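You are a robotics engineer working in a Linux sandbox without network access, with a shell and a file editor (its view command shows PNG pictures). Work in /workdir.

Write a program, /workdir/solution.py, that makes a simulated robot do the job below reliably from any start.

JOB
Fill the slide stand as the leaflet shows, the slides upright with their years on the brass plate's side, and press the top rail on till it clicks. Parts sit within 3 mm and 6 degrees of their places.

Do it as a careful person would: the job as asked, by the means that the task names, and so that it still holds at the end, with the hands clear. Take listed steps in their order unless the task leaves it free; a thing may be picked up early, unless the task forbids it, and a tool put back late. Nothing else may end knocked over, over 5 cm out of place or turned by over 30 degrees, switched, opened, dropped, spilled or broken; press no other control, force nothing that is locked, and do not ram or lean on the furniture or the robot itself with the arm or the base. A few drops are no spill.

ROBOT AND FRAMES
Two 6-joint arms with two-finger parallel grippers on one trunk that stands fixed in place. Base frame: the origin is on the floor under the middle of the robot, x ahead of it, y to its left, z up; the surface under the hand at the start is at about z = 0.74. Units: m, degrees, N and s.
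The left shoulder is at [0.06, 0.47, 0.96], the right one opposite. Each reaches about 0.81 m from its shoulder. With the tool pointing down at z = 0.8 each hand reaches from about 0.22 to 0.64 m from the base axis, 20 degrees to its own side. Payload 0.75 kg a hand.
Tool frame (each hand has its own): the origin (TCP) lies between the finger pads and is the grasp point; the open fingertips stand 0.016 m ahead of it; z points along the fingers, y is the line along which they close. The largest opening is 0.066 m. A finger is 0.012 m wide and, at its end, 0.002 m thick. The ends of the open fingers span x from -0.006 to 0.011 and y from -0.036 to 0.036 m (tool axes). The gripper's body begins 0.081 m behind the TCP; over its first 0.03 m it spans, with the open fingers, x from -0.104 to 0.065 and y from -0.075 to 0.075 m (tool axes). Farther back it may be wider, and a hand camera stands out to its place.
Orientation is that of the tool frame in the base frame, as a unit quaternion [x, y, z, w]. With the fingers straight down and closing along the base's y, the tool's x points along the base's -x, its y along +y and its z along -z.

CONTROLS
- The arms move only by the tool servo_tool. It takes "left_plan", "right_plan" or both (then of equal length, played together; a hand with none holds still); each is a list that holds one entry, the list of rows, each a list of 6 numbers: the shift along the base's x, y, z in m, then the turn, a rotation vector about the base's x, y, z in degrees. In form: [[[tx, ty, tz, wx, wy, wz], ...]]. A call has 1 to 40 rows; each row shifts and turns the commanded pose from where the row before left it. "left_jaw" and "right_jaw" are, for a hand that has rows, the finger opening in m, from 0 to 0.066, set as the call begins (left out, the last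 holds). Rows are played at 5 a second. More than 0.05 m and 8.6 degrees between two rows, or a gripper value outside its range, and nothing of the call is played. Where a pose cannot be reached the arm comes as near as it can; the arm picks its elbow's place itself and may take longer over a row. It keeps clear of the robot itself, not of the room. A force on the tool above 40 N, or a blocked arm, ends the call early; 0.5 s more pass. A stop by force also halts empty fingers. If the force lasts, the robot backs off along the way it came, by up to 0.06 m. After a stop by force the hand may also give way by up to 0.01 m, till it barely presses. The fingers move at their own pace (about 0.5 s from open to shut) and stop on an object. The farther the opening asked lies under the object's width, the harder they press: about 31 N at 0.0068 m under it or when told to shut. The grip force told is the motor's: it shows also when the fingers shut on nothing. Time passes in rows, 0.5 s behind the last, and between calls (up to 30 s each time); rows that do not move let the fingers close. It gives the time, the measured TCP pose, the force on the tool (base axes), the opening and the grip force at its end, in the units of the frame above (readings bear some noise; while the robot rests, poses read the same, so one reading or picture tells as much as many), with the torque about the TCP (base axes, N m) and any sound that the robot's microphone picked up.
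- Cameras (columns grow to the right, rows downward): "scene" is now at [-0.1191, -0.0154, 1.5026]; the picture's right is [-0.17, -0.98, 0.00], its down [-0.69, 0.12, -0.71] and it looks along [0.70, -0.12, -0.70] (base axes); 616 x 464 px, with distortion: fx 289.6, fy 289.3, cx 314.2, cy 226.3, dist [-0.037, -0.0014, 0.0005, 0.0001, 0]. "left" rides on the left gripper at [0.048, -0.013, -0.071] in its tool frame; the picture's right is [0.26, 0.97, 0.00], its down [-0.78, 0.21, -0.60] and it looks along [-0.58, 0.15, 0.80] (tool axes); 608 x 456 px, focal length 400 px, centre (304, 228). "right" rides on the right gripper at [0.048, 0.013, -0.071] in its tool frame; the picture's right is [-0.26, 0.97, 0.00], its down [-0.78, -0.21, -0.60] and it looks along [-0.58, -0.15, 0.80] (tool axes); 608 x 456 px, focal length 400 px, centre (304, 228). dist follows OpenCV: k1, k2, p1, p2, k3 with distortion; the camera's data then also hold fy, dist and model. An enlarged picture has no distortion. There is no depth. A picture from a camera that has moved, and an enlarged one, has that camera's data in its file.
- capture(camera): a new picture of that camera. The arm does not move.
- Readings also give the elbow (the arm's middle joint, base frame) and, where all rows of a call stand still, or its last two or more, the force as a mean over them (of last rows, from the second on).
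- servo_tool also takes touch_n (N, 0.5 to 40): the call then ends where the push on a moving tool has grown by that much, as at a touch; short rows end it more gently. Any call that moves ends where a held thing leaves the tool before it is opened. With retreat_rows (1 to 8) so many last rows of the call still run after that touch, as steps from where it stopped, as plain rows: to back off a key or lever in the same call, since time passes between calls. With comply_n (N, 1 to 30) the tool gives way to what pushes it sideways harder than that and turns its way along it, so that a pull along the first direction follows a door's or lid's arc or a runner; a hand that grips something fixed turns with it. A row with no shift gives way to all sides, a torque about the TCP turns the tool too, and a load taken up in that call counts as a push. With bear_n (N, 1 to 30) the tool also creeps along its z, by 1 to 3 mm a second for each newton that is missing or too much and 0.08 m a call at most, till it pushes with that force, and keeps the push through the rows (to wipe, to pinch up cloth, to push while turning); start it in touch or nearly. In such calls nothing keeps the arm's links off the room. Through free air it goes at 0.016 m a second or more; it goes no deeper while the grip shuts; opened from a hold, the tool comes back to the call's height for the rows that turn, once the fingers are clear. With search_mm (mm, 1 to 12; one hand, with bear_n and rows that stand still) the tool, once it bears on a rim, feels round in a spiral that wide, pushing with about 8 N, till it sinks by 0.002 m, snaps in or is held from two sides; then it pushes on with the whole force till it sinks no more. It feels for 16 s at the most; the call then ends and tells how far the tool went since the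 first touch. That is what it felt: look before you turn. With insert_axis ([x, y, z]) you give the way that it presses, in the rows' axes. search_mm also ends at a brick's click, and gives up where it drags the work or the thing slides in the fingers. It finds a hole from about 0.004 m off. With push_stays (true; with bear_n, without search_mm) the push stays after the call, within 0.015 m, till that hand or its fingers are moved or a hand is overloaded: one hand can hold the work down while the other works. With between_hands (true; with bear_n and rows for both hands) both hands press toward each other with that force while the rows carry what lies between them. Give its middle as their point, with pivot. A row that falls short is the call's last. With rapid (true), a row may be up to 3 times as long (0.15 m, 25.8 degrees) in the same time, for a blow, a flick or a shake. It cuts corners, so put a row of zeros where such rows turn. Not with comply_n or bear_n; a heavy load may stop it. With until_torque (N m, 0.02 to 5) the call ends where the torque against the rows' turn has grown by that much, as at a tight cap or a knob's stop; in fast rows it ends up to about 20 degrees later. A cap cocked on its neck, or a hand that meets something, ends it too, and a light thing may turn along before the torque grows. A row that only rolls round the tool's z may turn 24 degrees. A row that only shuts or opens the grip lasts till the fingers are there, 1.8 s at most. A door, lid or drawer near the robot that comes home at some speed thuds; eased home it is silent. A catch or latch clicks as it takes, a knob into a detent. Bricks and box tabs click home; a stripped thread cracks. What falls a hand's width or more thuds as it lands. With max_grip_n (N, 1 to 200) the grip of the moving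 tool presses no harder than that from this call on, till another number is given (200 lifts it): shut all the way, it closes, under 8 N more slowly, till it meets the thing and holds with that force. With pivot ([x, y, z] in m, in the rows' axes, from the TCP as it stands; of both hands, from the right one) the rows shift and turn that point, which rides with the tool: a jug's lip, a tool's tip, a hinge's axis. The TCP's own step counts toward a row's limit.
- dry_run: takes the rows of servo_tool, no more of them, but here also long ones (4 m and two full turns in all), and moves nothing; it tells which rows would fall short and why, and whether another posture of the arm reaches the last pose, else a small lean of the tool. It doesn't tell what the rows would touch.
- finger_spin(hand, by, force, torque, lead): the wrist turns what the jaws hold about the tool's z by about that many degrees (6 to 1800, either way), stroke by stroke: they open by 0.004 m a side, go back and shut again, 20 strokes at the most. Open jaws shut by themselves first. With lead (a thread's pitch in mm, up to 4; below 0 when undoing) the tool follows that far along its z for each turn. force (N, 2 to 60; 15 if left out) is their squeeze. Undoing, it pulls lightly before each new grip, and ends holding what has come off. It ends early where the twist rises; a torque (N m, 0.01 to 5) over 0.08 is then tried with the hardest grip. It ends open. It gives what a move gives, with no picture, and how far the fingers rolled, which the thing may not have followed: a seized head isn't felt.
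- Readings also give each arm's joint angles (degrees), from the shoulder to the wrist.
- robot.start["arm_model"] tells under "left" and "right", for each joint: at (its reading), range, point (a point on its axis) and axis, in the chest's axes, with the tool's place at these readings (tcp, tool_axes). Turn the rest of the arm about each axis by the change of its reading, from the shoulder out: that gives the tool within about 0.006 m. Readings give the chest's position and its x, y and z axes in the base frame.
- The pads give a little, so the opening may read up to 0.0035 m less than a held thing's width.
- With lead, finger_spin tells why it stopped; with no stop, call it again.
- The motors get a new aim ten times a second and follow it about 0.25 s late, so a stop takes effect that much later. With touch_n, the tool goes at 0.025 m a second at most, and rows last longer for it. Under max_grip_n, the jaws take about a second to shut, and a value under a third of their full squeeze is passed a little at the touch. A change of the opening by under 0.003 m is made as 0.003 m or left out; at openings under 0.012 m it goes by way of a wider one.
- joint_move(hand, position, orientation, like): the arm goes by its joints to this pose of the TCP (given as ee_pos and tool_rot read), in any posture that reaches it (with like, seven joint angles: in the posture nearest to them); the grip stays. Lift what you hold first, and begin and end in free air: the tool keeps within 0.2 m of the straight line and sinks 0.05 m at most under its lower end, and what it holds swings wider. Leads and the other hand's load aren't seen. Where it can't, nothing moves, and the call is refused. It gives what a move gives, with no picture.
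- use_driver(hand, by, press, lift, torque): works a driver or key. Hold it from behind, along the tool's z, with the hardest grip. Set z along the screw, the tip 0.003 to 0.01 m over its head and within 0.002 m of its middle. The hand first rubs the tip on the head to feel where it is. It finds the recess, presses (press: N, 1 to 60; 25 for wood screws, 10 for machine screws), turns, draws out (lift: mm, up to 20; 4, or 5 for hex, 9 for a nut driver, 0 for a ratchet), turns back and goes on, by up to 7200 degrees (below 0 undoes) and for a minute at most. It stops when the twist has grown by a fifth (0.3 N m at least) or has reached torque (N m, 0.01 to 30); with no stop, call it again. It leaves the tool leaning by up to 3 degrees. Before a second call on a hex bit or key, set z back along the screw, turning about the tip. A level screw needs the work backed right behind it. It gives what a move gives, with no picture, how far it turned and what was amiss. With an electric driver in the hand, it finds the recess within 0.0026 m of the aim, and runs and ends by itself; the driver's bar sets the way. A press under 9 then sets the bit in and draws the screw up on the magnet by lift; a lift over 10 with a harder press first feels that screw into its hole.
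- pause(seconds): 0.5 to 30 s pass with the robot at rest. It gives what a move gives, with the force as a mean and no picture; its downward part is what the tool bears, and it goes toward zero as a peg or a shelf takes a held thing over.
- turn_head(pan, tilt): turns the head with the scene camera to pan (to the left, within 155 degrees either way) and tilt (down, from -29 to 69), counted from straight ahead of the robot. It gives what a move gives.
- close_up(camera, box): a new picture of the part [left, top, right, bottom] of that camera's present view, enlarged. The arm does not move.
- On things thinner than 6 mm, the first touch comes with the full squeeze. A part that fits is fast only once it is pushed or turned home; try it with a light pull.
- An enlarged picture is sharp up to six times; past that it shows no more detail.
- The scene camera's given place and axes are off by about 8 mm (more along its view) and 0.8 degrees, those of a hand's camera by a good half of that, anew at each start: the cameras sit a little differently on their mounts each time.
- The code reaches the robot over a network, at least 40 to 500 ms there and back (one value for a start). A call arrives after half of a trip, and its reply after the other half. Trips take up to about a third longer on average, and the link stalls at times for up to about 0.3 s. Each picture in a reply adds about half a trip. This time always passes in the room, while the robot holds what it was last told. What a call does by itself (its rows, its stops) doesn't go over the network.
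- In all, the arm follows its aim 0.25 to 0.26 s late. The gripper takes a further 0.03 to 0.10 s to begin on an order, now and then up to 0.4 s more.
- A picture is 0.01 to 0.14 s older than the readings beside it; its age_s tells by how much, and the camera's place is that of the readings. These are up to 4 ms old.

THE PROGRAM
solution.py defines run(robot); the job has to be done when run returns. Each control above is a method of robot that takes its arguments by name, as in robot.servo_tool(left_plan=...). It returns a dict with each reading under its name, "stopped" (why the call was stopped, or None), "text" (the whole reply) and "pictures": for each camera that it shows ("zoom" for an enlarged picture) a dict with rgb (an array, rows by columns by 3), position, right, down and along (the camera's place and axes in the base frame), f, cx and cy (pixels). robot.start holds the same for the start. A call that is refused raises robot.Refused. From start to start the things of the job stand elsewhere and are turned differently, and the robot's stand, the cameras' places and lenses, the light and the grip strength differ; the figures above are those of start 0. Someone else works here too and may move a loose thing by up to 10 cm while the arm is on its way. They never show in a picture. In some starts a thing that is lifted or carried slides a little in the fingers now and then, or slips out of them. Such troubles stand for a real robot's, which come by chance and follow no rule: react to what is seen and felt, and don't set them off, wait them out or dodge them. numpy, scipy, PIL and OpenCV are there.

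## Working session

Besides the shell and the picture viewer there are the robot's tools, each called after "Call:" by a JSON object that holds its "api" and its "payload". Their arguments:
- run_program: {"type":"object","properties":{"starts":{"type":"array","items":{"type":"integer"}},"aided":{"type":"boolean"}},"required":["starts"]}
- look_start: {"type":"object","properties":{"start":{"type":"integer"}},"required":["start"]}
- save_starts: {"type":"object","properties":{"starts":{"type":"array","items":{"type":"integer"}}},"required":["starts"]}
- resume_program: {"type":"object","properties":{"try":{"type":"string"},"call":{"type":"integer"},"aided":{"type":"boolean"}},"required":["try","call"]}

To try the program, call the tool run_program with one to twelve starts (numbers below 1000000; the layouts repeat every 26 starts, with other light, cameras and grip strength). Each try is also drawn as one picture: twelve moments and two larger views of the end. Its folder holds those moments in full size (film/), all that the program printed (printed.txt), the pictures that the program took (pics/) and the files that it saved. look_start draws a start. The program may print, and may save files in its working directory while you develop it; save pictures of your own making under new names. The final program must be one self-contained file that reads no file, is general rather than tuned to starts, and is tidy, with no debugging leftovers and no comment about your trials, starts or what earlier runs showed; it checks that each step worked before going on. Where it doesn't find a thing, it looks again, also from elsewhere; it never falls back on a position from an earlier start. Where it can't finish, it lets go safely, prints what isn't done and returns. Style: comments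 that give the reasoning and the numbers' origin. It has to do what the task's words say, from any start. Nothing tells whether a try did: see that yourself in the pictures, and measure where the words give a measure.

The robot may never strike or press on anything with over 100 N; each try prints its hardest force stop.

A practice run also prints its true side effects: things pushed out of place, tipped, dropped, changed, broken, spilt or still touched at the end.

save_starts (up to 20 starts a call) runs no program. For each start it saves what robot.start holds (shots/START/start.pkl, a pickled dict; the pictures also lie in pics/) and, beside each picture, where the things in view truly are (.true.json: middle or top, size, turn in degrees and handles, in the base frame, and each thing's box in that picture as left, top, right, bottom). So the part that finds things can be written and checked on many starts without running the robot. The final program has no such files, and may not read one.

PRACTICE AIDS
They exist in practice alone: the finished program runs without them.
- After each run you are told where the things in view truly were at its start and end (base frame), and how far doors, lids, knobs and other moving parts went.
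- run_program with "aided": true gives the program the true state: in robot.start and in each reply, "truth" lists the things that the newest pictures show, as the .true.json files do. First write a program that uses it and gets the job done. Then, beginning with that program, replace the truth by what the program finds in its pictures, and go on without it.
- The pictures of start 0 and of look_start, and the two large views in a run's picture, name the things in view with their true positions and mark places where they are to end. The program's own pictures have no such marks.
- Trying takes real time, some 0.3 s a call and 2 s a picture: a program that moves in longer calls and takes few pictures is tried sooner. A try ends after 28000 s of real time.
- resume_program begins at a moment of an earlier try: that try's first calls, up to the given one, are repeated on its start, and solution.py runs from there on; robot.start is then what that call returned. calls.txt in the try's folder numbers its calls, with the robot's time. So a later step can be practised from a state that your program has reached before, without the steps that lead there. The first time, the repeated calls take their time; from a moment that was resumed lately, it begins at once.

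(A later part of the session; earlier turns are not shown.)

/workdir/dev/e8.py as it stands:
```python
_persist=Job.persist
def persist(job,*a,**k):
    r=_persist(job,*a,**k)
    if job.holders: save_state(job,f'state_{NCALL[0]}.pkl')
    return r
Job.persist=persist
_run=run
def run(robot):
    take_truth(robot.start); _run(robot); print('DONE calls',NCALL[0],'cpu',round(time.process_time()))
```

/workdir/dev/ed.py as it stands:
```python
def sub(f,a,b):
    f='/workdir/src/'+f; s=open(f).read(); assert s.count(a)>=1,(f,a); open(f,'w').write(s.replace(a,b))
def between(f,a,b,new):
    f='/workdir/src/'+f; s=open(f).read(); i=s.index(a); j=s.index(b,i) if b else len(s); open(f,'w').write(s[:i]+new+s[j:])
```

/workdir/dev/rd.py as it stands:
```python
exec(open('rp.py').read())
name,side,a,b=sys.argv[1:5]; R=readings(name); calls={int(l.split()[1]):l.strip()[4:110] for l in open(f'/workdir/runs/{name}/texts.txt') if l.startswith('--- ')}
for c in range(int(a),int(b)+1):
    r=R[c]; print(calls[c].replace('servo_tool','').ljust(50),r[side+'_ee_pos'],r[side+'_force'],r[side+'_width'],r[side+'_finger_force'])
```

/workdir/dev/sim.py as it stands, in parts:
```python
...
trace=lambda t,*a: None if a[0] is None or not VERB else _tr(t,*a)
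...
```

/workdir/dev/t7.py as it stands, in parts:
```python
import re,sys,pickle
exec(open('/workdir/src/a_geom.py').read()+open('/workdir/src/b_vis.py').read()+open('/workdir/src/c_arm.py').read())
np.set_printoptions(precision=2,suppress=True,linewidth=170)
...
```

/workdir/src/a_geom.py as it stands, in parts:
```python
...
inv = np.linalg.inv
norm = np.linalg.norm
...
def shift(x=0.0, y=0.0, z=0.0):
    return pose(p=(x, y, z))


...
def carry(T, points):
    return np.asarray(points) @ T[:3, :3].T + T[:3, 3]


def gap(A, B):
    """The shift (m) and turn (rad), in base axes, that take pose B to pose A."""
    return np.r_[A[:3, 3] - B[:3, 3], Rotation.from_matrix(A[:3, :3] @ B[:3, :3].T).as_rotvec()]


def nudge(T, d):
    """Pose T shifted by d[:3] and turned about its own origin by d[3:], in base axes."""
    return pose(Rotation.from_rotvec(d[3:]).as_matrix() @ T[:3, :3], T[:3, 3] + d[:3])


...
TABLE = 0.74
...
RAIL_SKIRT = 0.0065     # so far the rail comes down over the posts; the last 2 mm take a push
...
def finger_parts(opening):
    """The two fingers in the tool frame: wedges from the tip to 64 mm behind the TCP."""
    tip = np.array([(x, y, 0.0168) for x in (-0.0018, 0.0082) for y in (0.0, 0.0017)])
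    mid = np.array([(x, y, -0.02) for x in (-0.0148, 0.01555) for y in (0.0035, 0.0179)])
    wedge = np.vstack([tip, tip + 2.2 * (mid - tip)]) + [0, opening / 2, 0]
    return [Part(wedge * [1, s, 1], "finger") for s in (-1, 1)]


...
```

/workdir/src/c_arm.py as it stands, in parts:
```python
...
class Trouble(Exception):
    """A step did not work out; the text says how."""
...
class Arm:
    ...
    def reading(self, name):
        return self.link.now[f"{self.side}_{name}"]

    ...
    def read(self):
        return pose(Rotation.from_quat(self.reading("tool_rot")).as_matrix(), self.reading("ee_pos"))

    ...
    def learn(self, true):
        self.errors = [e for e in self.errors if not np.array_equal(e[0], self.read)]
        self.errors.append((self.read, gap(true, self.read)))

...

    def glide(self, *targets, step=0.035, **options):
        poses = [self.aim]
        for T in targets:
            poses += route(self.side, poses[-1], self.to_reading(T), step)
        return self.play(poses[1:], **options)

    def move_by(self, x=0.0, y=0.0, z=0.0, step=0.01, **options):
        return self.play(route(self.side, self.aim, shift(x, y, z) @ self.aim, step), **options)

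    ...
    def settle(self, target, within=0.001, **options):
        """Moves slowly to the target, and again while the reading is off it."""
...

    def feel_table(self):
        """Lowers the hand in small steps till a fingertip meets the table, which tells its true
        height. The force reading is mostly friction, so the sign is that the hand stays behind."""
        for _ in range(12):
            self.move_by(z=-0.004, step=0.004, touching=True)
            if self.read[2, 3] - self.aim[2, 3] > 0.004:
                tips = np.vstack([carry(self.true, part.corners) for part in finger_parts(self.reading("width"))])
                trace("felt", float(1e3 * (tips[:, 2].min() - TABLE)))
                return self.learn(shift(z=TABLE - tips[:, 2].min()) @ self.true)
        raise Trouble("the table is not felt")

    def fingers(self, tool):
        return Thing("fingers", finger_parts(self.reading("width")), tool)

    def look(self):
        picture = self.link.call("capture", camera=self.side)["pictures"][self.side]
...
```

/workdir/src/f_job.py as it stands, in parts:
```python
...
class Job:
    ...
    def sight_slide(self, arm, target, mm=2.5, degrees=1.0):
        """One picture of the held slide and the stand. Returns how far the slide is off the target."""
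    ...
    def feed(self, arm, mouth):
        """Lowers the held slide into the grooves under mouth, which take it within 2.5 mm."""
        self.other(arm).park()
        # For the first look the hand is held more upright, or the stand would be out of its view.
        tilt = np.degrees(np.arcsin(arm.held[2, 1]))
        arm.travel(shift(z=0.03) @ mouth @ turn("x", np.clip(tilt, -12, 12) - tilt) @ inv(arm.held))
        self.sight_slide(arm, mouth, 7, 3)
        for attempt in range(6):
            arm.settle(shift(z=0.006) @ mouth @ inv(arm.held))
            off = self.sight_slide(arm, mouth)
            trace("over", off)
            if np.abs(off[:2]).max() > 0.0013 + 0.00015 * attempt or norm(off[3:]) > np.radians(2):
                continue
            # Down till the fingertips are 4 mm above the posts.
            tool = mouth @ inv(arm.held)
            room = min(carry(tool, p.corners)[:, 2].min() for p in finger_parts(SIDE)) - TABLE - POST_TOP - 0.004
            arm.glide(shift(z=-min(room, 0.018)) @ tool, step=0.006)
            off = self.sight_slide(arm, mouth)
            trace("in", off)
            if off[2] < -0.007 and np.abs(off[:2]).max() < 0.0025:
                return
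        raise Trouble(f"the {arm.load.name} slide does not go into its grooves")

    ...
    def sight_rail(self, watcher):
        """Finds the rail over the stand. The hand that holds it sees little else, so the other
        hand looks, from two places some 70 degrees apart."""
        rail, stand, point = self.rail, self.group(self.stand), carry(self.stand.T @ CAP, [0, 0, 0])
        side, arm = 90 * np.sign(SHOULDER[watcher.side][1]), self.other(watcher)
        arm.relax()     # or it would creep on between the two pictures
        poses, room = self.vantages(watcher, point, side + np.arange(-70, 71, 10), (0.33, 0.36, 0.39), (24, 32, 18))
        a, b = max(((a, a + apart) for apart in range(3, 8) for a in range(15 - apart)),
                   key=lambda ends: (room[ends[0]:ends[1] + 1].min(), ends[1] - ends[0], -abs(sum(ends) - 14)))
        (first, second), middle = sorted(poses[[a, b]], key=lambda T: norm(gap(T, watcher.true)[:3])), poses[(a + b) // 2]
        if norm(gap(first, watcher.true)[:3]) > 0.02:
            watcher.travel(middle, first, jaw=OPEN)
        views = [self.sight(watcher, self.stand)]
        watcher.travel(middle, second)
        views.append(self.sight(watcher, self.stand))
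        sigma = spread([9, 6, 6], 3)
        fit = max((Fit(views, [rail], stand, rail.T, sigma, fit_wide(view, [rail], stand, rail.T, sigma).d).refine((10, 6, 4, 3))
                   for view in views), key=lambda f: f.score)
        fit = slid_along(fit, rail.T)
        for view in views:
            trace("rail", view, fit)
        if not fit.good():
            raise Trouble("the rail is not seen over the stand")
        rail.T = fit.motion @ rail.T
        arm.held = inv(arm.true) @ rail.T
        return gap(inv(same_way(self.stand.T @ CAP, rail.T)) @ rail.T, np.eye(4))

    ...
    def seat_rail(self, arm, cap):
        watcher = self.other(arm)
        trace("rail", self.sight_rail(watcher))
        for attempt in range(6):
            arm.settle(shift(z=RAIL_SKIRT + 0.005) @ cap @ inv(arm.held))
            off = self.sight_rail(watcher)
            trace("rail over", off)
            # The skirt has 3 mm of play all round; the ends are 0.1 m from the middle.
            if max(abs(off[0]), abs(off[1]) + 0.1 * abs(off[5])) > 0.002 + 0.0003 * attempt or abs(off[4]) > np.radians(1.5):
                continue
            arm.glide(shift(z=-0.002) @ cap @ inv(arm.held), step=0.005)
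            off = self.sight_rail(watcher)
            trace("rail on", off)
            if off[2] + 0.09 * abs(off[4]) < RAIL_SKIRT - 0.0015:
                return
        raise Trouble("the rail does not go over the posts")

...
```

```bash
cd /workdir/dev; python3 - <<'EOF'
import cv2,numpy as np
ims=[]
for i in (119,130,138,146,173,181):
    for j in (i,i+1,i-1):
        im=cv2.imread(f'/workdir/runs/022_start116/ov_{j:03d}.png')
        g=(im[...,1]==255)&(im[...,0]==0)&(im[...,2]==0); ys,xs=np.nonzero(g)
        if np.ptp(xs)>120: break
    ims.append(cv2.resize(im[120:300,140:440],None,fx=2.2,fy=2.2,interpolation=cv2.INTER_CUBIC))
cv2.imwrite('/workdir/pics/s.png',np.vstack([np.hstack(ims[i:i+2]) for i in (0,2,4)]))
EOF
grep -E "^(25[0-9]|26[0-2]|27[3-9]|28[0-9]|29[0-2]|35[5-8]) .*locate" ../runs/022_start116/log.txt
```

```text
251 ov109 locate stand 0.88/489 [ 0.4 -2.7 -0.4  0.5  0.   0.4]
255 ov112 locate stand 0.89/467 [ 0.  -1.   0.3  0.1 -0.1  0.1]
257 ov113 locate stand 0.66/299 [ 0.3  0.  -2.6  0.  -0.2 -0.2]
260 ov116 locate stand 0.70/264 [ 0.2  0.  -0.7  0.  -0.2  0.1]
262 ov117 locate stand 0.88/413 [-0.3 -0.6 -0.4 -0.1  0.  -0. ]
273 ov124 locate stand 0.70/284 [ 0.   0.2 -0.3  0.1 -0.1 -0. ]
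275 ov125 locate stand 0.89/456 [-0.1  0.3  0.1 -0.1  0.   0. ]
278 ov128 locate stand 0.85/455 [-0.  -0.1 -0.2  0.   0.   0. ]
280 ov129 locate stand 0.65/262 [ 0.3  0.1 -0.2  0.1 -0.   0. ]
285 ov132 locate stand 0.68/277 [-0.5 -0.4 -0.3  0.1 -0.1  0. ]
287 ov133 locate stand 0.89/467 [ 0.1 -0.5  0.7  0.1  0.   0.1]
290 ov136 locate stand 0.85/464 [-0.1 -0.2 -0.2  0.1 -0.  -0. ]
292 ov137 locate stand 0.68/269 [-0.5 -0.3 -1.1  0.1 -0.1 -0. ]
356 ov179 locate stand 0.86/411 [-2.  -0.9 -0.4  0.  -0.2  0.4]
358 ov180 locate stand 0.69/272 [-0.3 -0.4  0.4 -0.2  0.   0.2]
```

View /workdir/pics/s.png

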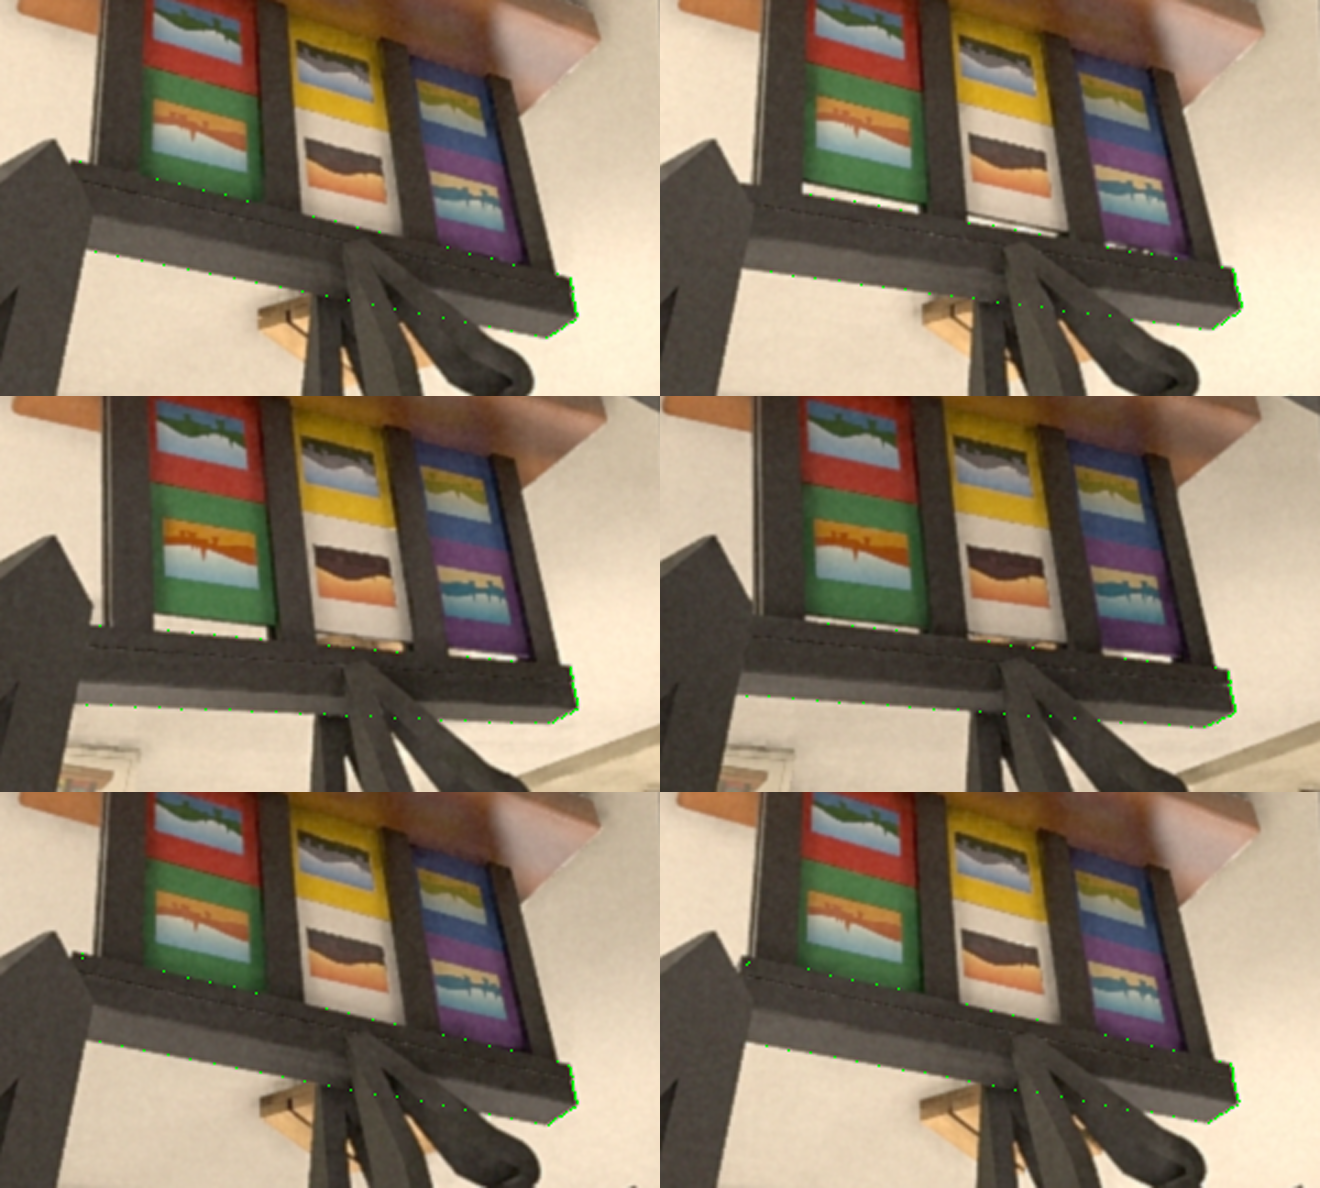

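```bash
cd /workdir; for d in runs/022_start*; do echo -n "$d "; grep -E "^ *[0-9]+ (over|in) " $d/log.txt | awk '{printf "%s", substr($2,1,1)} END{print ""}'; done; grep -hE "^ *[0-9]+ (over|in) " runs/022_start{21,114,115}/log.txt | head -70 | cut -c1-70 | paste - - ; grep -h " held " runs/022*/log.txt | awk '{split($5,a,"/"); print a[1], $4}' | sort | head -12 | tr '\n' ' '; echo; grep -h " seated " runs/022*/log.txt | awk '{print $5, $4}' | sort | head -8 | tr '\n' ' '
```

```text
runs/022_start109 ooooooioioiooiooioi
runs/022_start111 oioioioioioi
runs/022_start112 ooioioiooioooioi
runs/022_start113 ooiooioioioioi
runs/022_start114 oioioioioioi
runs/022_start115 ooioioioiooioi
runs/022_start116 oioioioioioi
runs/022_start21 oioioioiooioi
 99 over [ 0.3  0.2  7.7  0.2 -0.2 -0.6]	101 in [ -0.6  -0.3 -17.8   0.2  -0.1  -0.4]
119 over [-0.8 -0.6  5.9  0.   0.5  0.1]	121 in [ -0.6   0.2 -15.2  -0.2  -0.2  -0.2]
136 over [-0.1  0.9  3.9 -0.4  0.2  0.2]	138 in [  0.8   0.4 -17.6   0.2  -0.1  -0.1]
156 over [ 1.2 -0.4  6.7  0.2 -0.1  0.1]	158 in [ -0.6  -0.4 -18.9  -0.    0.2   0. ]
175 over [ 3.1  1.5  6.4  2.1 -0.6  0.5]	177 over [-0.2  0.5  5.9  0.   0.1  0. ]
179 in [ -0.7   0.  -19.    0.1   0.2   0.2]	198 over [-0.2  0.6  5.4  0.2 -0.2  0.1]
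200 in [ -0.5   0.3 -16.8   0.2  -0.3   0.2]	 90 over [ 0.8 -0.8  7.5  0.1 -0.4 -0.3]
 92 in [ -0.8   0.  -15.6  -0.    0.   -0.2]	111 over [ 0.5 -0.6  5.4 -0.   0.1  0.2]
113 in [  0.7   0.5 -16.5  -0.3   0.1   0. ]	131 over [-0.7 -0.3  6.   0.1 -0.  -0.1]
133 in [  0.4   0.2 -15.3  -0.   -0.1  -0. ]	149 over [ 0.6 -0.3  7.3  0.2  0.1  0.1]
151 in [  0.1  -0.6 -16.    0.2   0.1   0.2]	168 over [-0.3 -0.   6.9 -0.2 -0.1 -0.1]
170 in [ -0.    0.3 -14.9  -0.3   0.    0. ]	187 over [ 0.4 -0.2  7.   0.1 -0.3  0.3]
189 in [  0.3  -0.4 -14.3  -0.2  -0.1  -0.1]	124 over [ 0.1 -2.1  4.8 -0.2 -0.5  0.5]
126 over [ 0.2  0.7  6.   0.2 -0.2 -0. ]	128 in [  0.2  -0.2 -13.7   0.2   0.2  -0. ]
146 over [-0.3 -0.1  6.1 -0.1  0.   0.4]	148 in [ -0.6   0.3 -12.4  -0.1  -0.2   0.2]
165 over [ 0.1 -0.3  6.2 -0.5  0.   0.4]	167 in [ -0.    0.4 -17.3  -0.2  -0.3   0.2]
185 over [ 0.9 -0.   6.2  0.   0.2 -0.4]	187 in [  0.5  -0.8 -12.8   0.1  -0.    0. ]
204 over [ 2.   0.4  8.7  0.3 -0.6 -0. ]	208 over [-0.7 -0.2  5.1 -0.1  0.1  0. ]
210 in [  0.3  -0.1 -11.1   0.3  -0.2   0.2]	228 over [ 0.1  0.1  6.  -0.3 -0.2 -0. ]
230 in [  0.8   0.4 -16.3   0.   -0.1   0.3]	
0.80 blue 0.80 green 0.80 purple 0.80 red 0.80 white 0.81 blue 0.81 blue 0.81 purple 0.82 blue 0.82 blue 0.82 blue 0.82 blue 
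0.75/56 yellow 0.75/56 yellow 0.77/57 yellow 0.78/54 yellow 0.82/56 yellow 0.84/56 yellow 0.84/57 yellow 0.86/56 white 
```

```bash
cd /workdir; grep -E "^ *[0-9]+ (over|in) " runs/022_start109/log.txt | head -8;  grep -E "^ *[0-9]+ (over|in) " runs/022_start112/log.txt | tail -7; cd dev; python3 rd.py 022_start109 right 76 96 | cut -c1-110
```

```text
 78 over [-5.2 -8.3  2.1  2.7  1.7  2.9]
 82 over [  0.7 -10.3  -4.2   4.1  -1.5  -1.2]
 85 over [ 2.1 13.1  8.  -4.3 -1.3 -1.1]
 89 over [-0.5  7.6  7.2 -2.3 -0.2 -0.3]
 92 over [-1.   2.8  8.1 -0.7  0.3  0.3]
 94 over [-1.2 -0.2  3.3  0.2 -0.   0.4]
 96 in [ -0.4  -0.3 -14.3  -0.3   0.    0.3]
114 over [ 0.3  0.9  6.5  0.1  0.  -0.1]
144 in [ -0.7  -0.4 -16.3  -0.2   0.3   0.3]
161 over [-7.5  1.8 -0.1  1.9  2.8  5.3]
165 over [ 0.6  2.2  9.2  0.2 -0.3 -0.1]
167 over [-1.2 -0.6  6.1 -0.2  0.3  0.1]
169 in [ -0.8  -0.8 -14.8   0.3   0.2   0.2]
186 over [ 0.9 -0.4  7.1 -0.1 -0.1  0.2]
188 in [ -0.5   0.  -20.    0.1   0.1  -0.1]
76  {'right_plan': 2}                              [0.3046 0.0922 0.9206] [ 4.   0.6 -5.8] 0.0489 25.9
77  {'right_plan': 2}                              [0.3013 0.0944 0.9239] [ 1.4 -2.3 -7. ] 0.0489 25.9
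78 capture {'camera': 'right'}                     [0.3013 0.0944 0.9239] [ 1.4 -2.3 -7. ] 0.0489 25.9
79  {'right_plan': 2}                              [0.2966 0.1057 0.9283] [ -8. -19.  -1.] 0.0489 26.0
80  {'right_plan': 2}                              [0.2992 0.1068 0.9284] [-1.9 -5.7  2.8] 0.0489 25.9
81  {'right_plan': 2}                              [0.3046 0.1029 0.9254] [ 9.8 17.1 -1.7] 0.0489 26.2
82 capture {'camera': 'right'}                     [0.3046 0.1029 0.9254] [ 9.8 17.1 -1.7] 0.0489 26.2
83  {'right_plan': 2}                              [0.3054 0.1093 0.9341] [ -8.2 -17.6  -1.2] 0.0489 25.5
84  {'right_plan': 2}                              [0.3046 0.1084 0.933 ] [ -8.5 -16.9  -1.9] 0.0489 26.0
85 capture {'camera': 'right'}                     [0.3046 0.1084 0.933 ] [ -8.5 -16.9  -1.9] 0.0489 26.0
86  {'right_plan': 2}                              [0.3021 0.1032 0.9279] [11.4 20.5 -2.2] 0.0489 25.3
87  {'right_plan': 2}                              [0.3023 0.1026 0.9276] [ 3.1  8.1 -6.8] 0.0489 25.9
88  {'right_plan': 2}                              [0.3042 0.1026 0.9325] [ 8.9 17.6 -1.8] 0.0489 26.1
89 capture {'camera': 'right'}                     [0.3042 0.1026 0.9325] [ 8.9 17.6 -1.8] 0.0489 26.1
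90  {'right_plan': 2}                              [0.3062 0.0966 0.9318] [11.3 19.5 -1.9] 0.0489 25.9
91  {'right_plan': 2}                              [0.3051 0.0966 0.9323] [10.6 18.5 -2.1] 0.0489 25.7
92 capture {'camera': 'right'}                     [0.3051 0.0966 0.9323] [10.6 18.5 -2.1] 0.0489 25.7
93  {'right_plan': 2}                              [0.3058 0.0937 0.9291] [11.3 19.6 -2.1] 0.0489 25.9
94 capture {'camera': 'right'}                     [0.3058 0.0937 0.9291] [11.3 19.6 -2.1] 0.0489 25.9
95  {'right_plan': 5}                              [0.3069 0.094  0.9111] [-0.7 -2.5  3.3] 0.0489 25.6
96 capture {'camera': 'right'}                     [0.3069 0.094  0.9111] [-0.7 -2.5  3.3] 0.0489 25.6
```

```bash
cd /workdir/dev; cat > p.py <<'EOF'
from ed import *
between('c_arm.py','    def feel_table','    def fingers(','''    def feel_table(self):
        """Lowers the hand in small steps till a fingertip meets the table, which tells its true
        height. Friction alone can leave the hand behind or raise the force, but not both."""
        forces = []
        for _ in range(13):
            self.move_by(z=-0.004, step=0.004, touching=True)
            forces.append(self.reading("force")[2])
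            behind = self.read[2, 3] - self.aim[2, 3]
            if behind > 0.004 and forces[-1] > forces[0] + 4 or behind > 0.011:
                tips = np.vstack([carry(self.true, part.corners) for part in finger_parts(self.reading("width"))])
                trace("felt", float(1e3 * (tips[:, 2].min() - TABLE)))
                return self.learn(shift(z=TABLE - tips[:, 2].min()) @ self.true)
        raise Trouble("the table is not felt")

''')
sub('c_arm.py','''    def glide(self''','''    def bringing(self, target):
        """The tool pose that brings the load to the target. A tilt of about a degree is left as it
        is: the wrist's backlash would swallow the turn and shift the tool instead."""
        load = self.true @ self.held
        d = gap(target, load)
        d[3:5] *= norm(d[3:5]) > np.radians(1.1)
        return nudge(load, d) @ inv(self.held)

    def glide(self''')
between('f_job.py','''        self.sight_slide(arm, mouth, 7, 3)''','''            room = min(carry(tool''','''        self.sight_slide(arm, mouth, 7, 3)
        miss = 0
        for attempt in range(9):
            # A hand that has just swung wide stays higher, lest the slide catch on a post.
            arm.settle(arm.bringing(shift(z=0.006 + 0.008 * (miss > 0.004)) @ mouth))
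            off = self.sight_slide(arm, mouth)
            trace("over", off)
            miss = np.abs(off[:2]).max()
            if miss > 0.0013 + 0.0001 * attempt or off[2] > 0.0105 or norm(off[3:]) > np.radians(2):
                continue
            # Down till the fingertips are 4 mm above the posts.
            tool = arm.bringing(mouth)
''')
sub('f_job.py','(0.33, 0.36, 0.39), (24','(0.37, 0.4, 0.34), (24')
between('f_job.py','''            arm.settle(shift(z=RAIL_SKIRT + 0.005) @ cap''','''            off = self.sight_rail(watcher)
            trace("rail on"''','''            arm.settle(arm.bringing(shift(z=RAIL_SKIRT + 0.005) @ cap))
            off = self.sight_rail(watcher)
            trace("rail over", off)
            # The skirt has 3 mm of play all round; the ends are 0.1 m from the middle.
            if max(abs(off[0]), abs(off[1]) + 0.1 * abs(off[5])) > 0.002 + 0.0002 * attempt or abs(off[4]) > np.radians(1.5):
                continue
            # The joints set off unevenly, so the hand is lined up once more just before the touch.
            tool = arm.bringing(cap)
            arm.settle(shift(z=RAIL_SKIRT + 0.002) @ tool, 0.0007)
            arm.glide(shift(z=-0.002) @ tool, step=0.005)
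''')
EOF
python3 p.py; sed -i 's/(0.33, 0.36, 0.39), (24/(0.37, 0.4, 0.34), (24/' sim.py; timeout 550 python3 sim.py | cut -c1-200 | sed 's/([0-9]*,[0-9]*) way [-0-9.]* ([0-9]*,[0-9]*) way [-0-9.]* //; s/|.*cap/cap/'; cd ..; python3 dev/build.py aid.py e8.py
```

```text
0 ok r10 s11 s11 (3,10) way 0.050 cap r lean 0 slack 0.069 watcher [0.032, 0.11, 0.161] apart 0.062 sep 70 5s
1 ok r5 s13 (3,10) way 0.048 cap l lean 0 slack 0.070 watcher [0.118, 0.07, 0.121] apart 0.068 sep 70 3s
2 ok s11 r4 (3,10) way 0.061 cap l lean 30 slack 0.028 watcher [0.123, 0.042, 0.12] apart 0.068 sep 70 2s
3 ok s11 r4 (4,11) way 0.028 cap r lean 30 slack 0.081 watcher [0.034, 0.131, 0.135] apart 0.032 sep 70 3s
4 ok r9 s12 (3,10) way 0.048 cap l lean 0 slack 0.046 watcher [0.123, 0.018, 0.123] apart 0.060 sep 70 3s
5 ok r6 s14 (3,10) way 0.046 cap l lean 0 slack 0.099 watcher [0.122, 0.062, 0.118] apart 0.068 sep 70 4s
6 ok r4 s14 (3,10) way 0.031 cap l lean 0 slack 0.097 watcher [0.122, 0.031, 0.121] apart 0.054 sep 70 2s
7 ok r7 s11 s7 (3,10) way 0.039 cap l lean 0 slack 0.078 watcher [0.12, 0.078, 0.121] apart 0.051 sep 70 3s
8 ok r6 s14 (3,10) way 0.056 cap r lean 30 slack 0.049 watcher [0.041, 0.082, 0.151] apart 0.067 sep 70 3s
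9 ok r5 s11 s8 (3,10) way 0.028 cap r lean 30 slack 0.121 watcher [0.012, 0.109, 0.152] apart 0.046 sep 70 2s
10 ok s13 r5 (3,10) way 0.108 cap r lean 20 slack 0.058 watcher [0.08, 0.098, 0.137] apart 0.129 sep 70 3s
11 ok r10 s11 s3 (3,10) way 0.043 cap l lean 0 slack 0.087 watcher [0.121, 0.083, 0.119] apart 0.054 sep 70 3s
12 ok s6 (3,10) way 0.073 cap r lean 30 slack 0.073 watcher [0.088, 0.091, 0.132] apart 0.100 sep 70 2s
13 ok s7 (3,10) way 0.038 cap l lean 0 slack 0.086 watcher [0.121, 0.026, 0.123] apart 0.060 sep 70 1s
14 ok r6 s13 s11 (4,11) way 0.049 cap r lean 0 slack 0.108 watcher [0.032, 0.124, 0.139] apart 0.060 sep 70 4s
15 ok s15 (3,10) way 0.022 cap r lean 0 slack 0.048 watcher [0.072, 0.096, 0.142] apart 0.048 sep 70 3s
16 ok s7 (3,10) way 0.053 cap r lean 20 slack 0.097 watcher [0.096, 0.087, 0.127] apart 0.081 sep 70 2s
17 ok r2 s14 s4 (3,10) way 0.032 cap r lean 0 slack 0.081 watcher [0.037, 0.11, 0.159] apart 0.055 sep 70 4s
18 ok r11 s11 s5 (3,10) way 0.045 cap l lean 20 slack 0.037 watcher [0.085, 0.113, 0.094] apart 0.051 sep 70 4s
19 ok r9 s11 (4,11) way 0.046 cap r lean 10 slack 0.052 watcher [0.021, 0.124, 0.141] apart 0.056 sep 70 2s
20 ok r4 s13 (3,10) way 0.030 cap l lean 30 slack 0.104 watcher [0.12, 0.062, 0.12] apart 0.036 sep 70 2s
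21 ok s5 r2 r2 (3,10) way 0.024 cap l lean 30 slack 0.119 watcher [0.082, 0.088, 0.121] apart 0.043 sep 70 3s
22 ok r8 s13 (4,11) way 0.038 cap r lean 0 slack 0.094 watcher [0.026, 0.122, 0.142] apart 0.050 sep 70 3s
23 ok s11 s5 r3 (3,10) way 0.031 cap r lean 20 slack 0.127 watcher [0.039, 0.111, 0.158] apart 0.040 sep 70 4s
24 ok r4 s9 (3,10) way 0.047 cap l lean 0 slack 0.068 watcher [0.123, 0.04, 0.12] apart 0.059 sep 70 2s
25 ok r3 s7 (3,10) way 0.034 cap l lean 30 slack 0.042 watcher [0.084, 0.12, 0.086] apart 0.045 sep 70 2s
```

Call:
{"api": "run_program", "payload": {"starts": [117,118,119,120,121,122,123,124,125,126,127,128], "aided": true}}

```text
start 117: the program ran to its end; ended at 403 s after 217 calls; force stops 0; side effects: none; picture: runs/023_start117/film.png
truly, at the start (base frame, m): slide stand middle [0.481, 0.009, 0.806], turned -39.0 degrees; red framed slide middle [0.375, -0.268, 0.773], turned -114.0 degrees; yellow framed slide middle [0.631, 0.272, 0.773], turned -93.0 degrees; blue framed slide middle [0.563, 0.314, 0.773], turned -93.0 degrees; green framed slide middle [0.454, -0.262, 0.773], turned -114.0 degrees; white framed slide middle [0.406, -0.199, 0.773], turned -114.0 degrees; purple framed slide middle [0.559, 0.238, 0.773], turned -93.0 degrees; top rail middle [0.407, 0.279, 0.749], turned 93.0 degrees; slide holder middle [0.422, -0.248, 0.749], turned -114.0 degrees; folded yellow t-shirt middle [0.433, 1.102, 0.791], turned -90.0 degrees
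truly, at the end (base frame, m): slide stand middle [0.487, 0.019, 0.806], turned -38.0 degrees; red framed slide middle [0.44, 0.055, 0.787], turned -38.0 degrees; yellow framed slide middle [0.487, 0.019, 0.787], turned -38.0 degrees; blue framed slide middle [0.534, -0.018, 0.787], turned -38.0 degrees; green framed slide middle [0.441, 0.055, 0.837], turned -38.0 degrees; white framed slide middle [0.487, 0.019, 0.837], turned -37.0 degrees; purple framed slide middle [0.534, -0.017, 0.837], turned -38.0 degrees; top rail middle [0.487, 0.019, 0.875], turned 142.0 degrees; slide holder middle [0.423, -0.248, 0.749], turned -114.0 degrees
   SOUND 196 heard: snap
217 The stand is filled and the rail has clicked on.
DONE calls 217 cpu 57

start 118: the program ran to its end; ended at 582 s after 313 calls; force stops 0; side effects: none; picture: runs/023_start118/film.png
truly, at the start (base frame, m): slide stand middle [0.584, -0.13, 0.806], turned 34.0 degrees; red framed slide middle [0.502, -0.378, 0.773], turned -123.0 degrees; yellow framed slide middle [0.493, 0.098, 0.773], turned -72.0 degrees; blue framed slide middle [0.415, 0.112, 0.773], turned -72.0 degrees; green framed slide middle [0.582, -0.384, 0.773], turned -123.0 degrees; white framed slide middle [0.544, -0.314, 0.773], turned -123.0 degrees; purple framed slide middle [0.439, 0.04, 0.773], turned -72.0 degrees; top rail middle [0.374, -0.222, 0.749], turned -86.0 degrees; slide holder middle [0.46, 0.087, 0.749], turned -72.0 degrees; slide holder middle [0.553, -0.365, 0.749], turned -123.0 degrees
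truly, at the end (base frame, m): slide stand middle [0.571, -0.117, 0.806], turned 38.0 degrees; red framed slide middle [0.525, -0.153, 0.787], turned 38.0 degrees; yellow framed slide middle [0.571, -0.117, 0.787], turned 38.0 degrees; blue framed slide middle [0.618, -0.081, 0.787], turned 38.0 degrees; green framed slide middle [0.525, -0.153, 0.837], turned 38.0 degrees; white framed slide middle [0.572, -0.116, 0.837], turned 38.0 degrees; purple framed slide middle [0.618, -0.081, 0.837], turned 38.0 degrees; top rail middle [0.571, -0.117, 0.875], turned -142.0 degrees; slide holder middle [0.553, -0.365, 0.749], turned -123.0 degrees
62 Setback: the grip on the stand failed.
   SOUND 128 heard: thud
   SOUND 278 heard: snap
313 The stand is filled and the rail has clicked on.
DONE calls 313 cpu 79

start 119: the program ran to its end; ended at 455 s after 238 calls; force stops 0; side effects: none; picture: runs/023_start119/film.png
truly, at the start (base frame, m): slide stand middle [0.529, -0.017, 0.806], turned 32.0 degrees; red framed slide middle [0.55, -0.347, 0.773], turned -85.0 degrees; yellow framed slide middle [0.54, 0.22, 0.773], turned -120.0 degrees; blue framed slide middle [0.499, 0.288, 0.773], turned -120.0 degrees; green framed slide middle [0.617, -0.303, 0.773], turned -85.0 degrees; white framed slide middle [0.544, -0.271, 0.773], turned -85.0 degrees; purple framed slide middle [0.46, 0.222, 0.773], turned -120.0 degrees; top rail middle [0.44, -0.251, 0.749], turned -67.0 degrees; slide holder middle [0.51, 0.238, 0.749], turned -120.0 degrees; slide holder middle [0.582, -0.306, 0.749], turned -85.0 degrees
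truly, at the end (base frame, m): slide stand middle [0.523, -0.027, 0.806], turned 29.0 degrees; red framed slide middle [0.472, -0.056, 0.787], turned 29.0 degrees; yellow framed slide middle [0.523, -0.027, 0.787], turned 30.0 degrees; blue framed slide middle [0.574, 0.001, 0.787], turned 29.0 degrees; green framed slide middle [0.472, -0.056, 0.837], turned 29.0 degrees; white framed slide middle [0.523, -0.028, 0.837], turned 29.0 degrees; purple framed slide middle [0.574, 0.001, 0.837], turned 29.0 degrees; top rail middle [0.523, -0.027, 0.875], turned 29.0 degrees; slide holder middle [0.511, 0.237, 0.749], turned -120.0 degrees
   SOUND 108 heard: thud
   SOUND 218 heard: snap
238 The stand is filled and the rail has clicked on.
DONE calls 238 cpu 57

start 120: the program ran to its end; ended at 412 s after 215 calls; force stops 0; side effects: none; picture: runs/023_start120/film.png
truly, at the start (base frame, m): slide stand middle [0.359, 0.105, 0.806], turned 105.0 degrees; red framed slide middle [0.488, -0.324, 0.773], turned -76.0 degrees; yellow framed slide middle [0.643, 0.16, 0.773], turned -115.0 degrees; blue framed slide middle [0.595, 0.223, 0.773], turned -115.0 degrees; green framed slide middle [0.546, -0.271, 0.773], turned -76.0 degrees; white framed slide middle [0.469, -0.251, 0.773], turned -76.0 degrees; purple framed slide middle [0.563, 0.154, 0.773], turned -115.0 degrees; top rail middle [0.552, -0.09, 0.749], turned 17.0 degrees; slide holder middle [0.513, -0.279, 0.749], turned -76.0 degrees; slide holder middle [0.611, 0.174, 0.749], turned -115.0 degrees
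truly, at the end (base frame, m): slide stand middle [0.352, 0.104, 0.806], turned 104.0 degrees; red framed slide middle [0.367, 0.048, 0.787], turned 104.0 degrees; yellow framed slide middle [0.352, 0.104, 0.787], turned 105.0 degrees; blue framed slide middle [0.338, 0.161, 0.787], turned 104.0 degrees; green framed slide middle [0.366, 0.048, 0.837], turned 104.0 degrees; white framed slide middle [0.352, 0.105, 0.837], turned 104.0 degrees; purple framed slide middle [0.338, 0.161, 0.837], turned 104.0 degrees; top rail middle [0.352, 0.104, 0.875], turned 104.0 degrees; slide holder middle [0.509, -0.28, 0.749], turned -76.0 degrees
   SOUND 88 heard: thud
   SOUND 194 heard: snap
215 The stand is filled and the rail has clicked on.
DONE calls 215 cpu 75

start 121: the program ran to its end; ended at 444 s after 254 calls; force stops 0; side effects: none; picture: runs/023_start121/film.png
truly, at the start (base frame, m): slide stand middle [0.579, -0.148, 0.806], turned -105.0 degrees; red framed slide middle [0.488, -0.426, 0.773], turned -105.0 degrees; yellow framed slide middle [0.421, 0.119, 0.773], turned -118.0 degrees; blue framed slide middle [0.377, 0.185, 0.773], turned -118.0 degrees; green framed slide middle [0.566, -0.407, 0.773], turned -105.0 degrees; white framed slide middle [0.508, -0.353, 0.773], turned -105.0 degrees; purple framed slide middle [0.342, 0.118, 0.773], turned -118.0 degrees; top rail middle [0.358, -0.239, 0.749], turned -5.0 degrees; slide holder middle [0.39, 0.135, 0.749], turned -118.0 degrees; slide holder middle [0.532, -0.398, 0.749], turned -105.0 degrees; slide leaflet middle [0.814, -0.162, 0.873], turned -76.0 degrees
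truly, at the end (base frame, m): slide stand middle [0.565, -0.129, 0.806], turned -110.0 degrees; red framed slide middle [0.585, -0.074, 0.787], turned -110.0 degrees; yellow framed slide middle [0.564, -0.129, 0.787], turned -110.0 degrees; blue framed slide middle [0.544, -0.184, 0.787], turned -111.0 degrees; green framed slide middle [0.585, -0.074, 0.837], turned -110.0 degrees; white framed slide middle [0.564, -0.129, 0.837], turned -110.0 degrees; purple framed slide middle [0.544, -0.184, 0.837], turned -110.0 degrees; top rail middle [0.565, -0.129, 0.875], turned -110.0 degrees; slide holder middle [0.531, -0.398, 0.749], turned -105.0 degrees; slide holder middle [0.39, 0.136, 0.749], turned -118.0 degrees
   SOUND 83 heard: thud
   SOUND 111 heard: thud
   SOUND 234 heard: snap
254 The stand is filled and the rail has clicked on.
DONE calls 254 cpu 76

start 122: the program ran to its end; ended at 507 s after 271 calls; force stops 0; side effects: none; picture: runs/023_start122/film.png
truly, at the start (base frame, m): slide stand middle [0.518, -0.074, 0.806], turned 57.0 degrees; red framed slide middle [0.469, -0.356, 0.773], turned -112.0 degrees; yellow framed slide middle [0.623, 0.18, 0.773], turned -110.0 degrees; blue framed slide middle [0.57, 0.239, 0.773], turned -110.0 degrees; green framed slide middle [0.548, -0.347, 0.773], turned -112.0 degrees; white framed slide middle [0.497, -0.286, 0.773], turned -112.0 degrees; purple framed slide middle [0.545, 0.168, 0.773], turned -110.0 degrees; top rail middle [0.364, -0.029, 0.749], turned 103.0 degrees; slide holder middle [0.59, 0.192, 0.749], turned -110.0 degrees; slide holder middle [0.516, -0.334, 0.749], turned -112.0 degrees
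truly, at the end (base frame, m): slide stand middle [0.503, -0.058, 0.806], turned 58.0 degrees; red framed slide middle [0.472, -0.107, 0.787], turned 58.0 degrees; yellow framed slide middle [0.502, -0.058, 0.787], turned 58.0 degrees; blue framed slide middle [0.534, -0.008, 0.787], turned 58.0 degrees; green framed slide middle [0.471, -0.108, 0.837], turned 58.0 degrees; white framed slide middle [0.502, -0.058, 0.837], turned 58.0 degrees; purple framed slide middle [0.534, -0.007, 0.837], turned 58.0 degrees; top rail middle [0.503, -0.058, 0.875], turned -122.0 degrees; slide holder middle [0.515, -0.334, 0.749], turned -112.0 degrees
   SOUND 234 heard: snap
271 The stand is filled and the rail has clicked on.
DONE calls 271 cpu 78

start 123: the program ran to its end; ended at 427 s after 246 calls; force stops 0; side effects: none; picture: runs/023_start123/film.png
truly, at the start (base frame, m): slide stand middle [0.533, -0.106, 0.806], turned -79.0 degrees; red framed slide middle [0.394, -0.36, 0.773], turned -113.0 degrees; yellow framed slide middle [0.645, 0.189, 0.773], turned -69.0 degrees; blue framed slide middle [0.566, 0.199, 0.773], turned -69.0 degrees; green framed slide middle [0.473, -0.353, 0.773], turned -113.0 degrees; white framed slide middle [0.423, -0.291, 0.773], turned -113.0 degrees; purple framed slide middle [0.593, 0.128, 0.773], turned -69.0 degrees; top rail middle [0.385, -0.135, 0.749], turned 72.0 degrees; slide holder middle [0.441, -0.339, 0.749], turned -113.0 degrees; slide holder middle [0.612, 0.176, 0.749], turned -69.0 degrees
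truly, at the end (base frame, m): slide stand middle [0.531, -0.109, 0.806], turned -80.0 degrees; red framed slide middle [0.521, -0.051, 0.787], turned -80.0 degrees; yellow framed slide middle [0.531, -0.109, 0.787], turned -80.0 degrees; blue framed slide middle [0.541, -0.168, 0.787], turned -81.0 degrees; green framed slide middle [0.521, -0.051, 0.837], turned -81.0 degrees; white framed slide middle [0.531, -0.109, 0.837], turned -80.0 degrees; purple framed slide middle [0.541, -0.167, 0.837], turned -81.0 degrees; top rail middle [0.531, -0.109, 0.875], turned 99.0 degrees; slide holder middle [0.44, -0.339, 0.749], turned -114.0 degrees
   SOUND 226 heard: snap
246 The stand is filled and the rail has clicked on.
DONE calls 246 cpu 53

start 124: the program ran to its end; ended at 483 s after 243 calls; force stops 0; side effects: none; picture: runs/023_start124/film.png
truly, at the start (base frame, m): slide stand middle [0.539, -0.001, 0.806], turned -78.0 degrees; red framed slide middle [0.549, -0.31, 0.773], turned -89.0 degrees; yellow framed slide middle [0.575, 0.278, 0.773], turned -70.0 degrees; blue framed slide middle [0.497, 0.29, 0.773], turned -70.0 degrees; green framed slide middle [0.618, -0.27, 0.773], turned -89.0 degrees; white framed slide middle [0.547, -0.234, 0.773], turned -89.0 degrees; purple framed slide middle [0.522, 0.218, 0.773], turned -70.0 degrees; top rail middle [0.419, -0.142, 0.749], turned -102.0 degrees
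truly, at the end (base frame, m): slide stand middle [0.548, 0.015, 0.806], turned -74.0 degrees; red framed slide middle [0.532, 0.071, 0.787], turned -74.0 degrees; yellow framed slide middle [0.548, 0.014, 0.787], turned -74.0 degrees; blue framed slide middle [0.564, -0.041, 0.787], turned -74.0 degrees; green framed slide middle [0.531, 0.072, 0.837], turned -74.0 degrees; white framed slide middle [0.547, 0.015, 0.837], turned -74.0 degrees; purple framed slide middle [0.564, -0.042, 0.837], turned -74.0 degrees; top rail middle [0.548, 0.015, 0.875], turned -74.0 degrees; slide holder middle [0.544, 0.266, 0.749], turned -71.0 degrees
   SOUND 69 heard: thud
   SOUND 223 heard: snap
243 The stand is filled and the rail has clicked on.
DONE calls 243 cpu 77

start 125: the program ran to its end; ended at 713 s after 449 calls; force stops 0; side effects: none; picture: runs/023_start125/film.png
truly, at the start (base frame, m): slide stand middle [0.401, -0.015, 0.806], turned -7.0 degrees; red framed slide middle [0.514, -0.287, 0.773], turned -125.0 degrees; yellow framed slide middle [0.546, 0.248, 0.773], turned -63.0 degrees; blue framed slide middle [0.466, 0.251, 0.773], turned -63.0 degrees; green framed slide middle [0.593, -0.296, 0.773], turned -125.0 degrees; white framed slide middle [0.557, -0.225, 0.773], turned -125.0 degrees; purple framed slide middle [0.5, 0.183, 0.773], turned -63.0 degrees; top rail middle [0.601, 0.012, 0.749], turned 106.0 degrees; slide holder middle [0.514, 0.232, 0.749], turned -63.0 degrees; slide holder middle [0.564, -0.276, 0.749], turned -125.0 degrees
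truly, at the end (base frame, m): slide stand middle [0.412, 0.001, 0.806], turned -4.0 degrees; top rail middle [0.412, 0.001, 0.875], turned 176.0 degrees; slide holder middle [0.514, 0.232, 0.749], turned -63.0 degrees; slide holder middle [0.564, -0.276, 0.749], turned -125.0 degrees
   SOUND 75 heard: thud
183 Setback: the rail is not where it was.
203 Setback: the rail cannot be slid to where it is needed.
221 Setback: the rail cannot be slid to where it is needed.
239 Setback: the rail cannot be slid to where it is needed.
293 Setback: the rail cannot be slid to where it is needed.
   SOUND 428 heard: snap
449 The stand is filled and the rail has clicked on.
DONE calls 449 cpu 219

start 126: the program ran to its end; ended at 928 s after 486 calls; force stops 0; side effects: none; picture: runs/023_start126/film.png
truly, at the start (base frame, m): slide stand middle [0.565, -0.107, 0.806], turned -61.0 degrees; red framed slide middle [0.539, -0.403, 0.773], turned -106.0 degrees; yellow framed slide middle [0.602, 0.221, 0.773], turned -85.0 degrees; blue framed slide middle [0.529, 0.253, 0.773], turned -85.0 degrees; green framed slide middle [0.616, -0.386, 0.773], turned -106.0 degrees; white framed slide middle [0.56, -0.33, 0.773], turned -106.0 degrees; purple framed slide middle [0.535, 0.177, 0.773], turned -85.0 degrees; top rail middle [0.36, -0.088, 0.749], turned 115.0 degrees; slide holder middle [0.567, 0.218, 0.749], turned -85.0 degrees; slide holder middle [0.583, -0.376, 0.749], turned -106.0 degrees
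truly, at the end (base frame, m): 
   SOUND 110 heard: thud
   STOP 209 stopped in row 5 (right hand): the held thing left the tool; the commanded pose is now the measured one
209 Setback: the rail slipped out of the fingers.
   STOP 232 stopped in row 6 (right hand): the held thing left the tool; the commanded pose is now the measured one
232 Setback: the rail slipped out of the fingers.
280 Setback: the rail is nowhere to be seen.
301 Setback: the rail is not where it was.
   STOP 344 stopped in row 5 (right hand): the held thing left the tool; the commanded pose is now the measured one
344 Setback: the rail slipped out of the fingers.
445 Setback: the rail does not go over the posts.
486 Not done: the rail is not on.
DONE calls 486 cpu 184

start 127: the program ran to its end; ended at 764 s after 439 calls; force stops 0; side effects: none; picture: runs/023_start127/film.png
truly, at the start (base frame, m): slide stand middle [0.427, -0.034, 0.806], turned -74.0 degrees; red framed slide middle [0.488, -0.377, 0.773], turned -67.0 degrees; yellow framed slide middle [0.482, 0.198, 0.773], turned -126.0 degrees; blue framed slide middle [0.448, 0.27, 0.773], turned -126.0 degrees; green framed slide middle [0.538, -0.314, 0.773], turned -67.0 degrees; white framed slide middle [0.459, -0.306, 0.773], turned -67.0 degrees; purple framed slide middle [0.403, 0.208, 0.773], turned -126.0 degrees; top rail middle [0.673, -0.304, 0.749], turned 85.0 degrees; slide holder middle [0.454, 0.218, 0.749], turned -126.0 degrees; slide holder middle [0.506, -0.328, 0.749], turned -67.0 degrees
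truly, at the end (base frame, m): slide stand middle [0.439, -0.04, 0.806], turned -80.0 degrees; red framed slide middle [0.428, 0.018, 0.787], turned -80.0 degrees; yellow framed slide middle [0.439, -0.04, 0.787], turned -80.0 degrees; blue framed slide middle [0.45, -0.099, 0.787], turned -79.0 degrees; green framed slide middle [0.428, 0.018, 0.837], turned -80.0 degrees; white framed slide middle [0.439, -0.04, 0.837], turned -80.0 degrees; purple framed slide middle [0.45, -0.098, 0.837], turned -80.0 degrees; top rail middle [0.618, -0.261, 0.749], turned 48.0 degrees; slide holder middle [0.481, -0.331, 0.749], turned -73.0 degrees; slide holder middle [0.454, 0.218, 0.749], turned -126.0 degrees
   SOUND 148 heard: thud
210 Setback: the rail cannot be slid to where it is needed.
231 Setback: the rail is not where it was.
254 Setback: the rail is not where it was.
277 Setback: the rail is not where it was.
337 Setback: the rail is not where it was.
360 Setback: the rail is not where it was.
439 Not done: the rail is not on.
DONE calls 439 cpu 215

start 128: the program ran to its end; ended at 494 s after 241 calls; force stops 0; side effects: none; picture: runs/023_start128/film.png
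truly, at the start (base frame, m): slide stand middle [0.491, 0.013, 0.806], turned -73.0 degrees; red framed slide middle [0.582, -0.294, 0.773], turned -94.0 degrees; yellow framed slide middle [0.614, 0.266, 0.773], turned -100.0 degrees; blue framed slide middle [0.552, 0.315, 0.773], turned -100.0 degrees; green framed slide middle [0.655, -0.262, 0.773], turned -94.0 degrees; white framed slide middle [0.588, -0.219, 0.773], turned -94.0 degrees; purple framed slide middle [0.538, 0.241, 0.773], turned -100.0 degrees; top rail middle [0.292, -0.001, 0.749], turned 81.0 degrees; slide holder middle [0.579, 0.272, 0.749], turned -100.0 degrees; slide holder middle [0.62, -0.259, 0.749], turned -94.0 degrees
truly, at the end (base frame, m): slide stand middle [0.489, 0.016, 0.806], turned -68.0 degrees; red framed slide middle [0.466, 0.071, 0.787], turned -68.0 degrees; yellow framed slide middle [0.489, 0.016, 0.787], turned -68.0 degrees; blue framed slide middle [0.51, -0.038, 0.787], turned -68.0 degrees; green framed slide middle [0.466, 0.072, 0.837], turned -68.0 degrees; white framed slide middle [0.489, 0.016, 0.837], turned -68.0 degrees; purple framed slide middle [0.51, -0.038, 0.837], turned -68.0 degrees; top rail middle [0.489, 0.016, 0.875], turned -68.0 degrees
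   SOUND 220 heard: snap
241 The stand is filled and the rail has clicked on.
DONE calls 241 cpu 61
```

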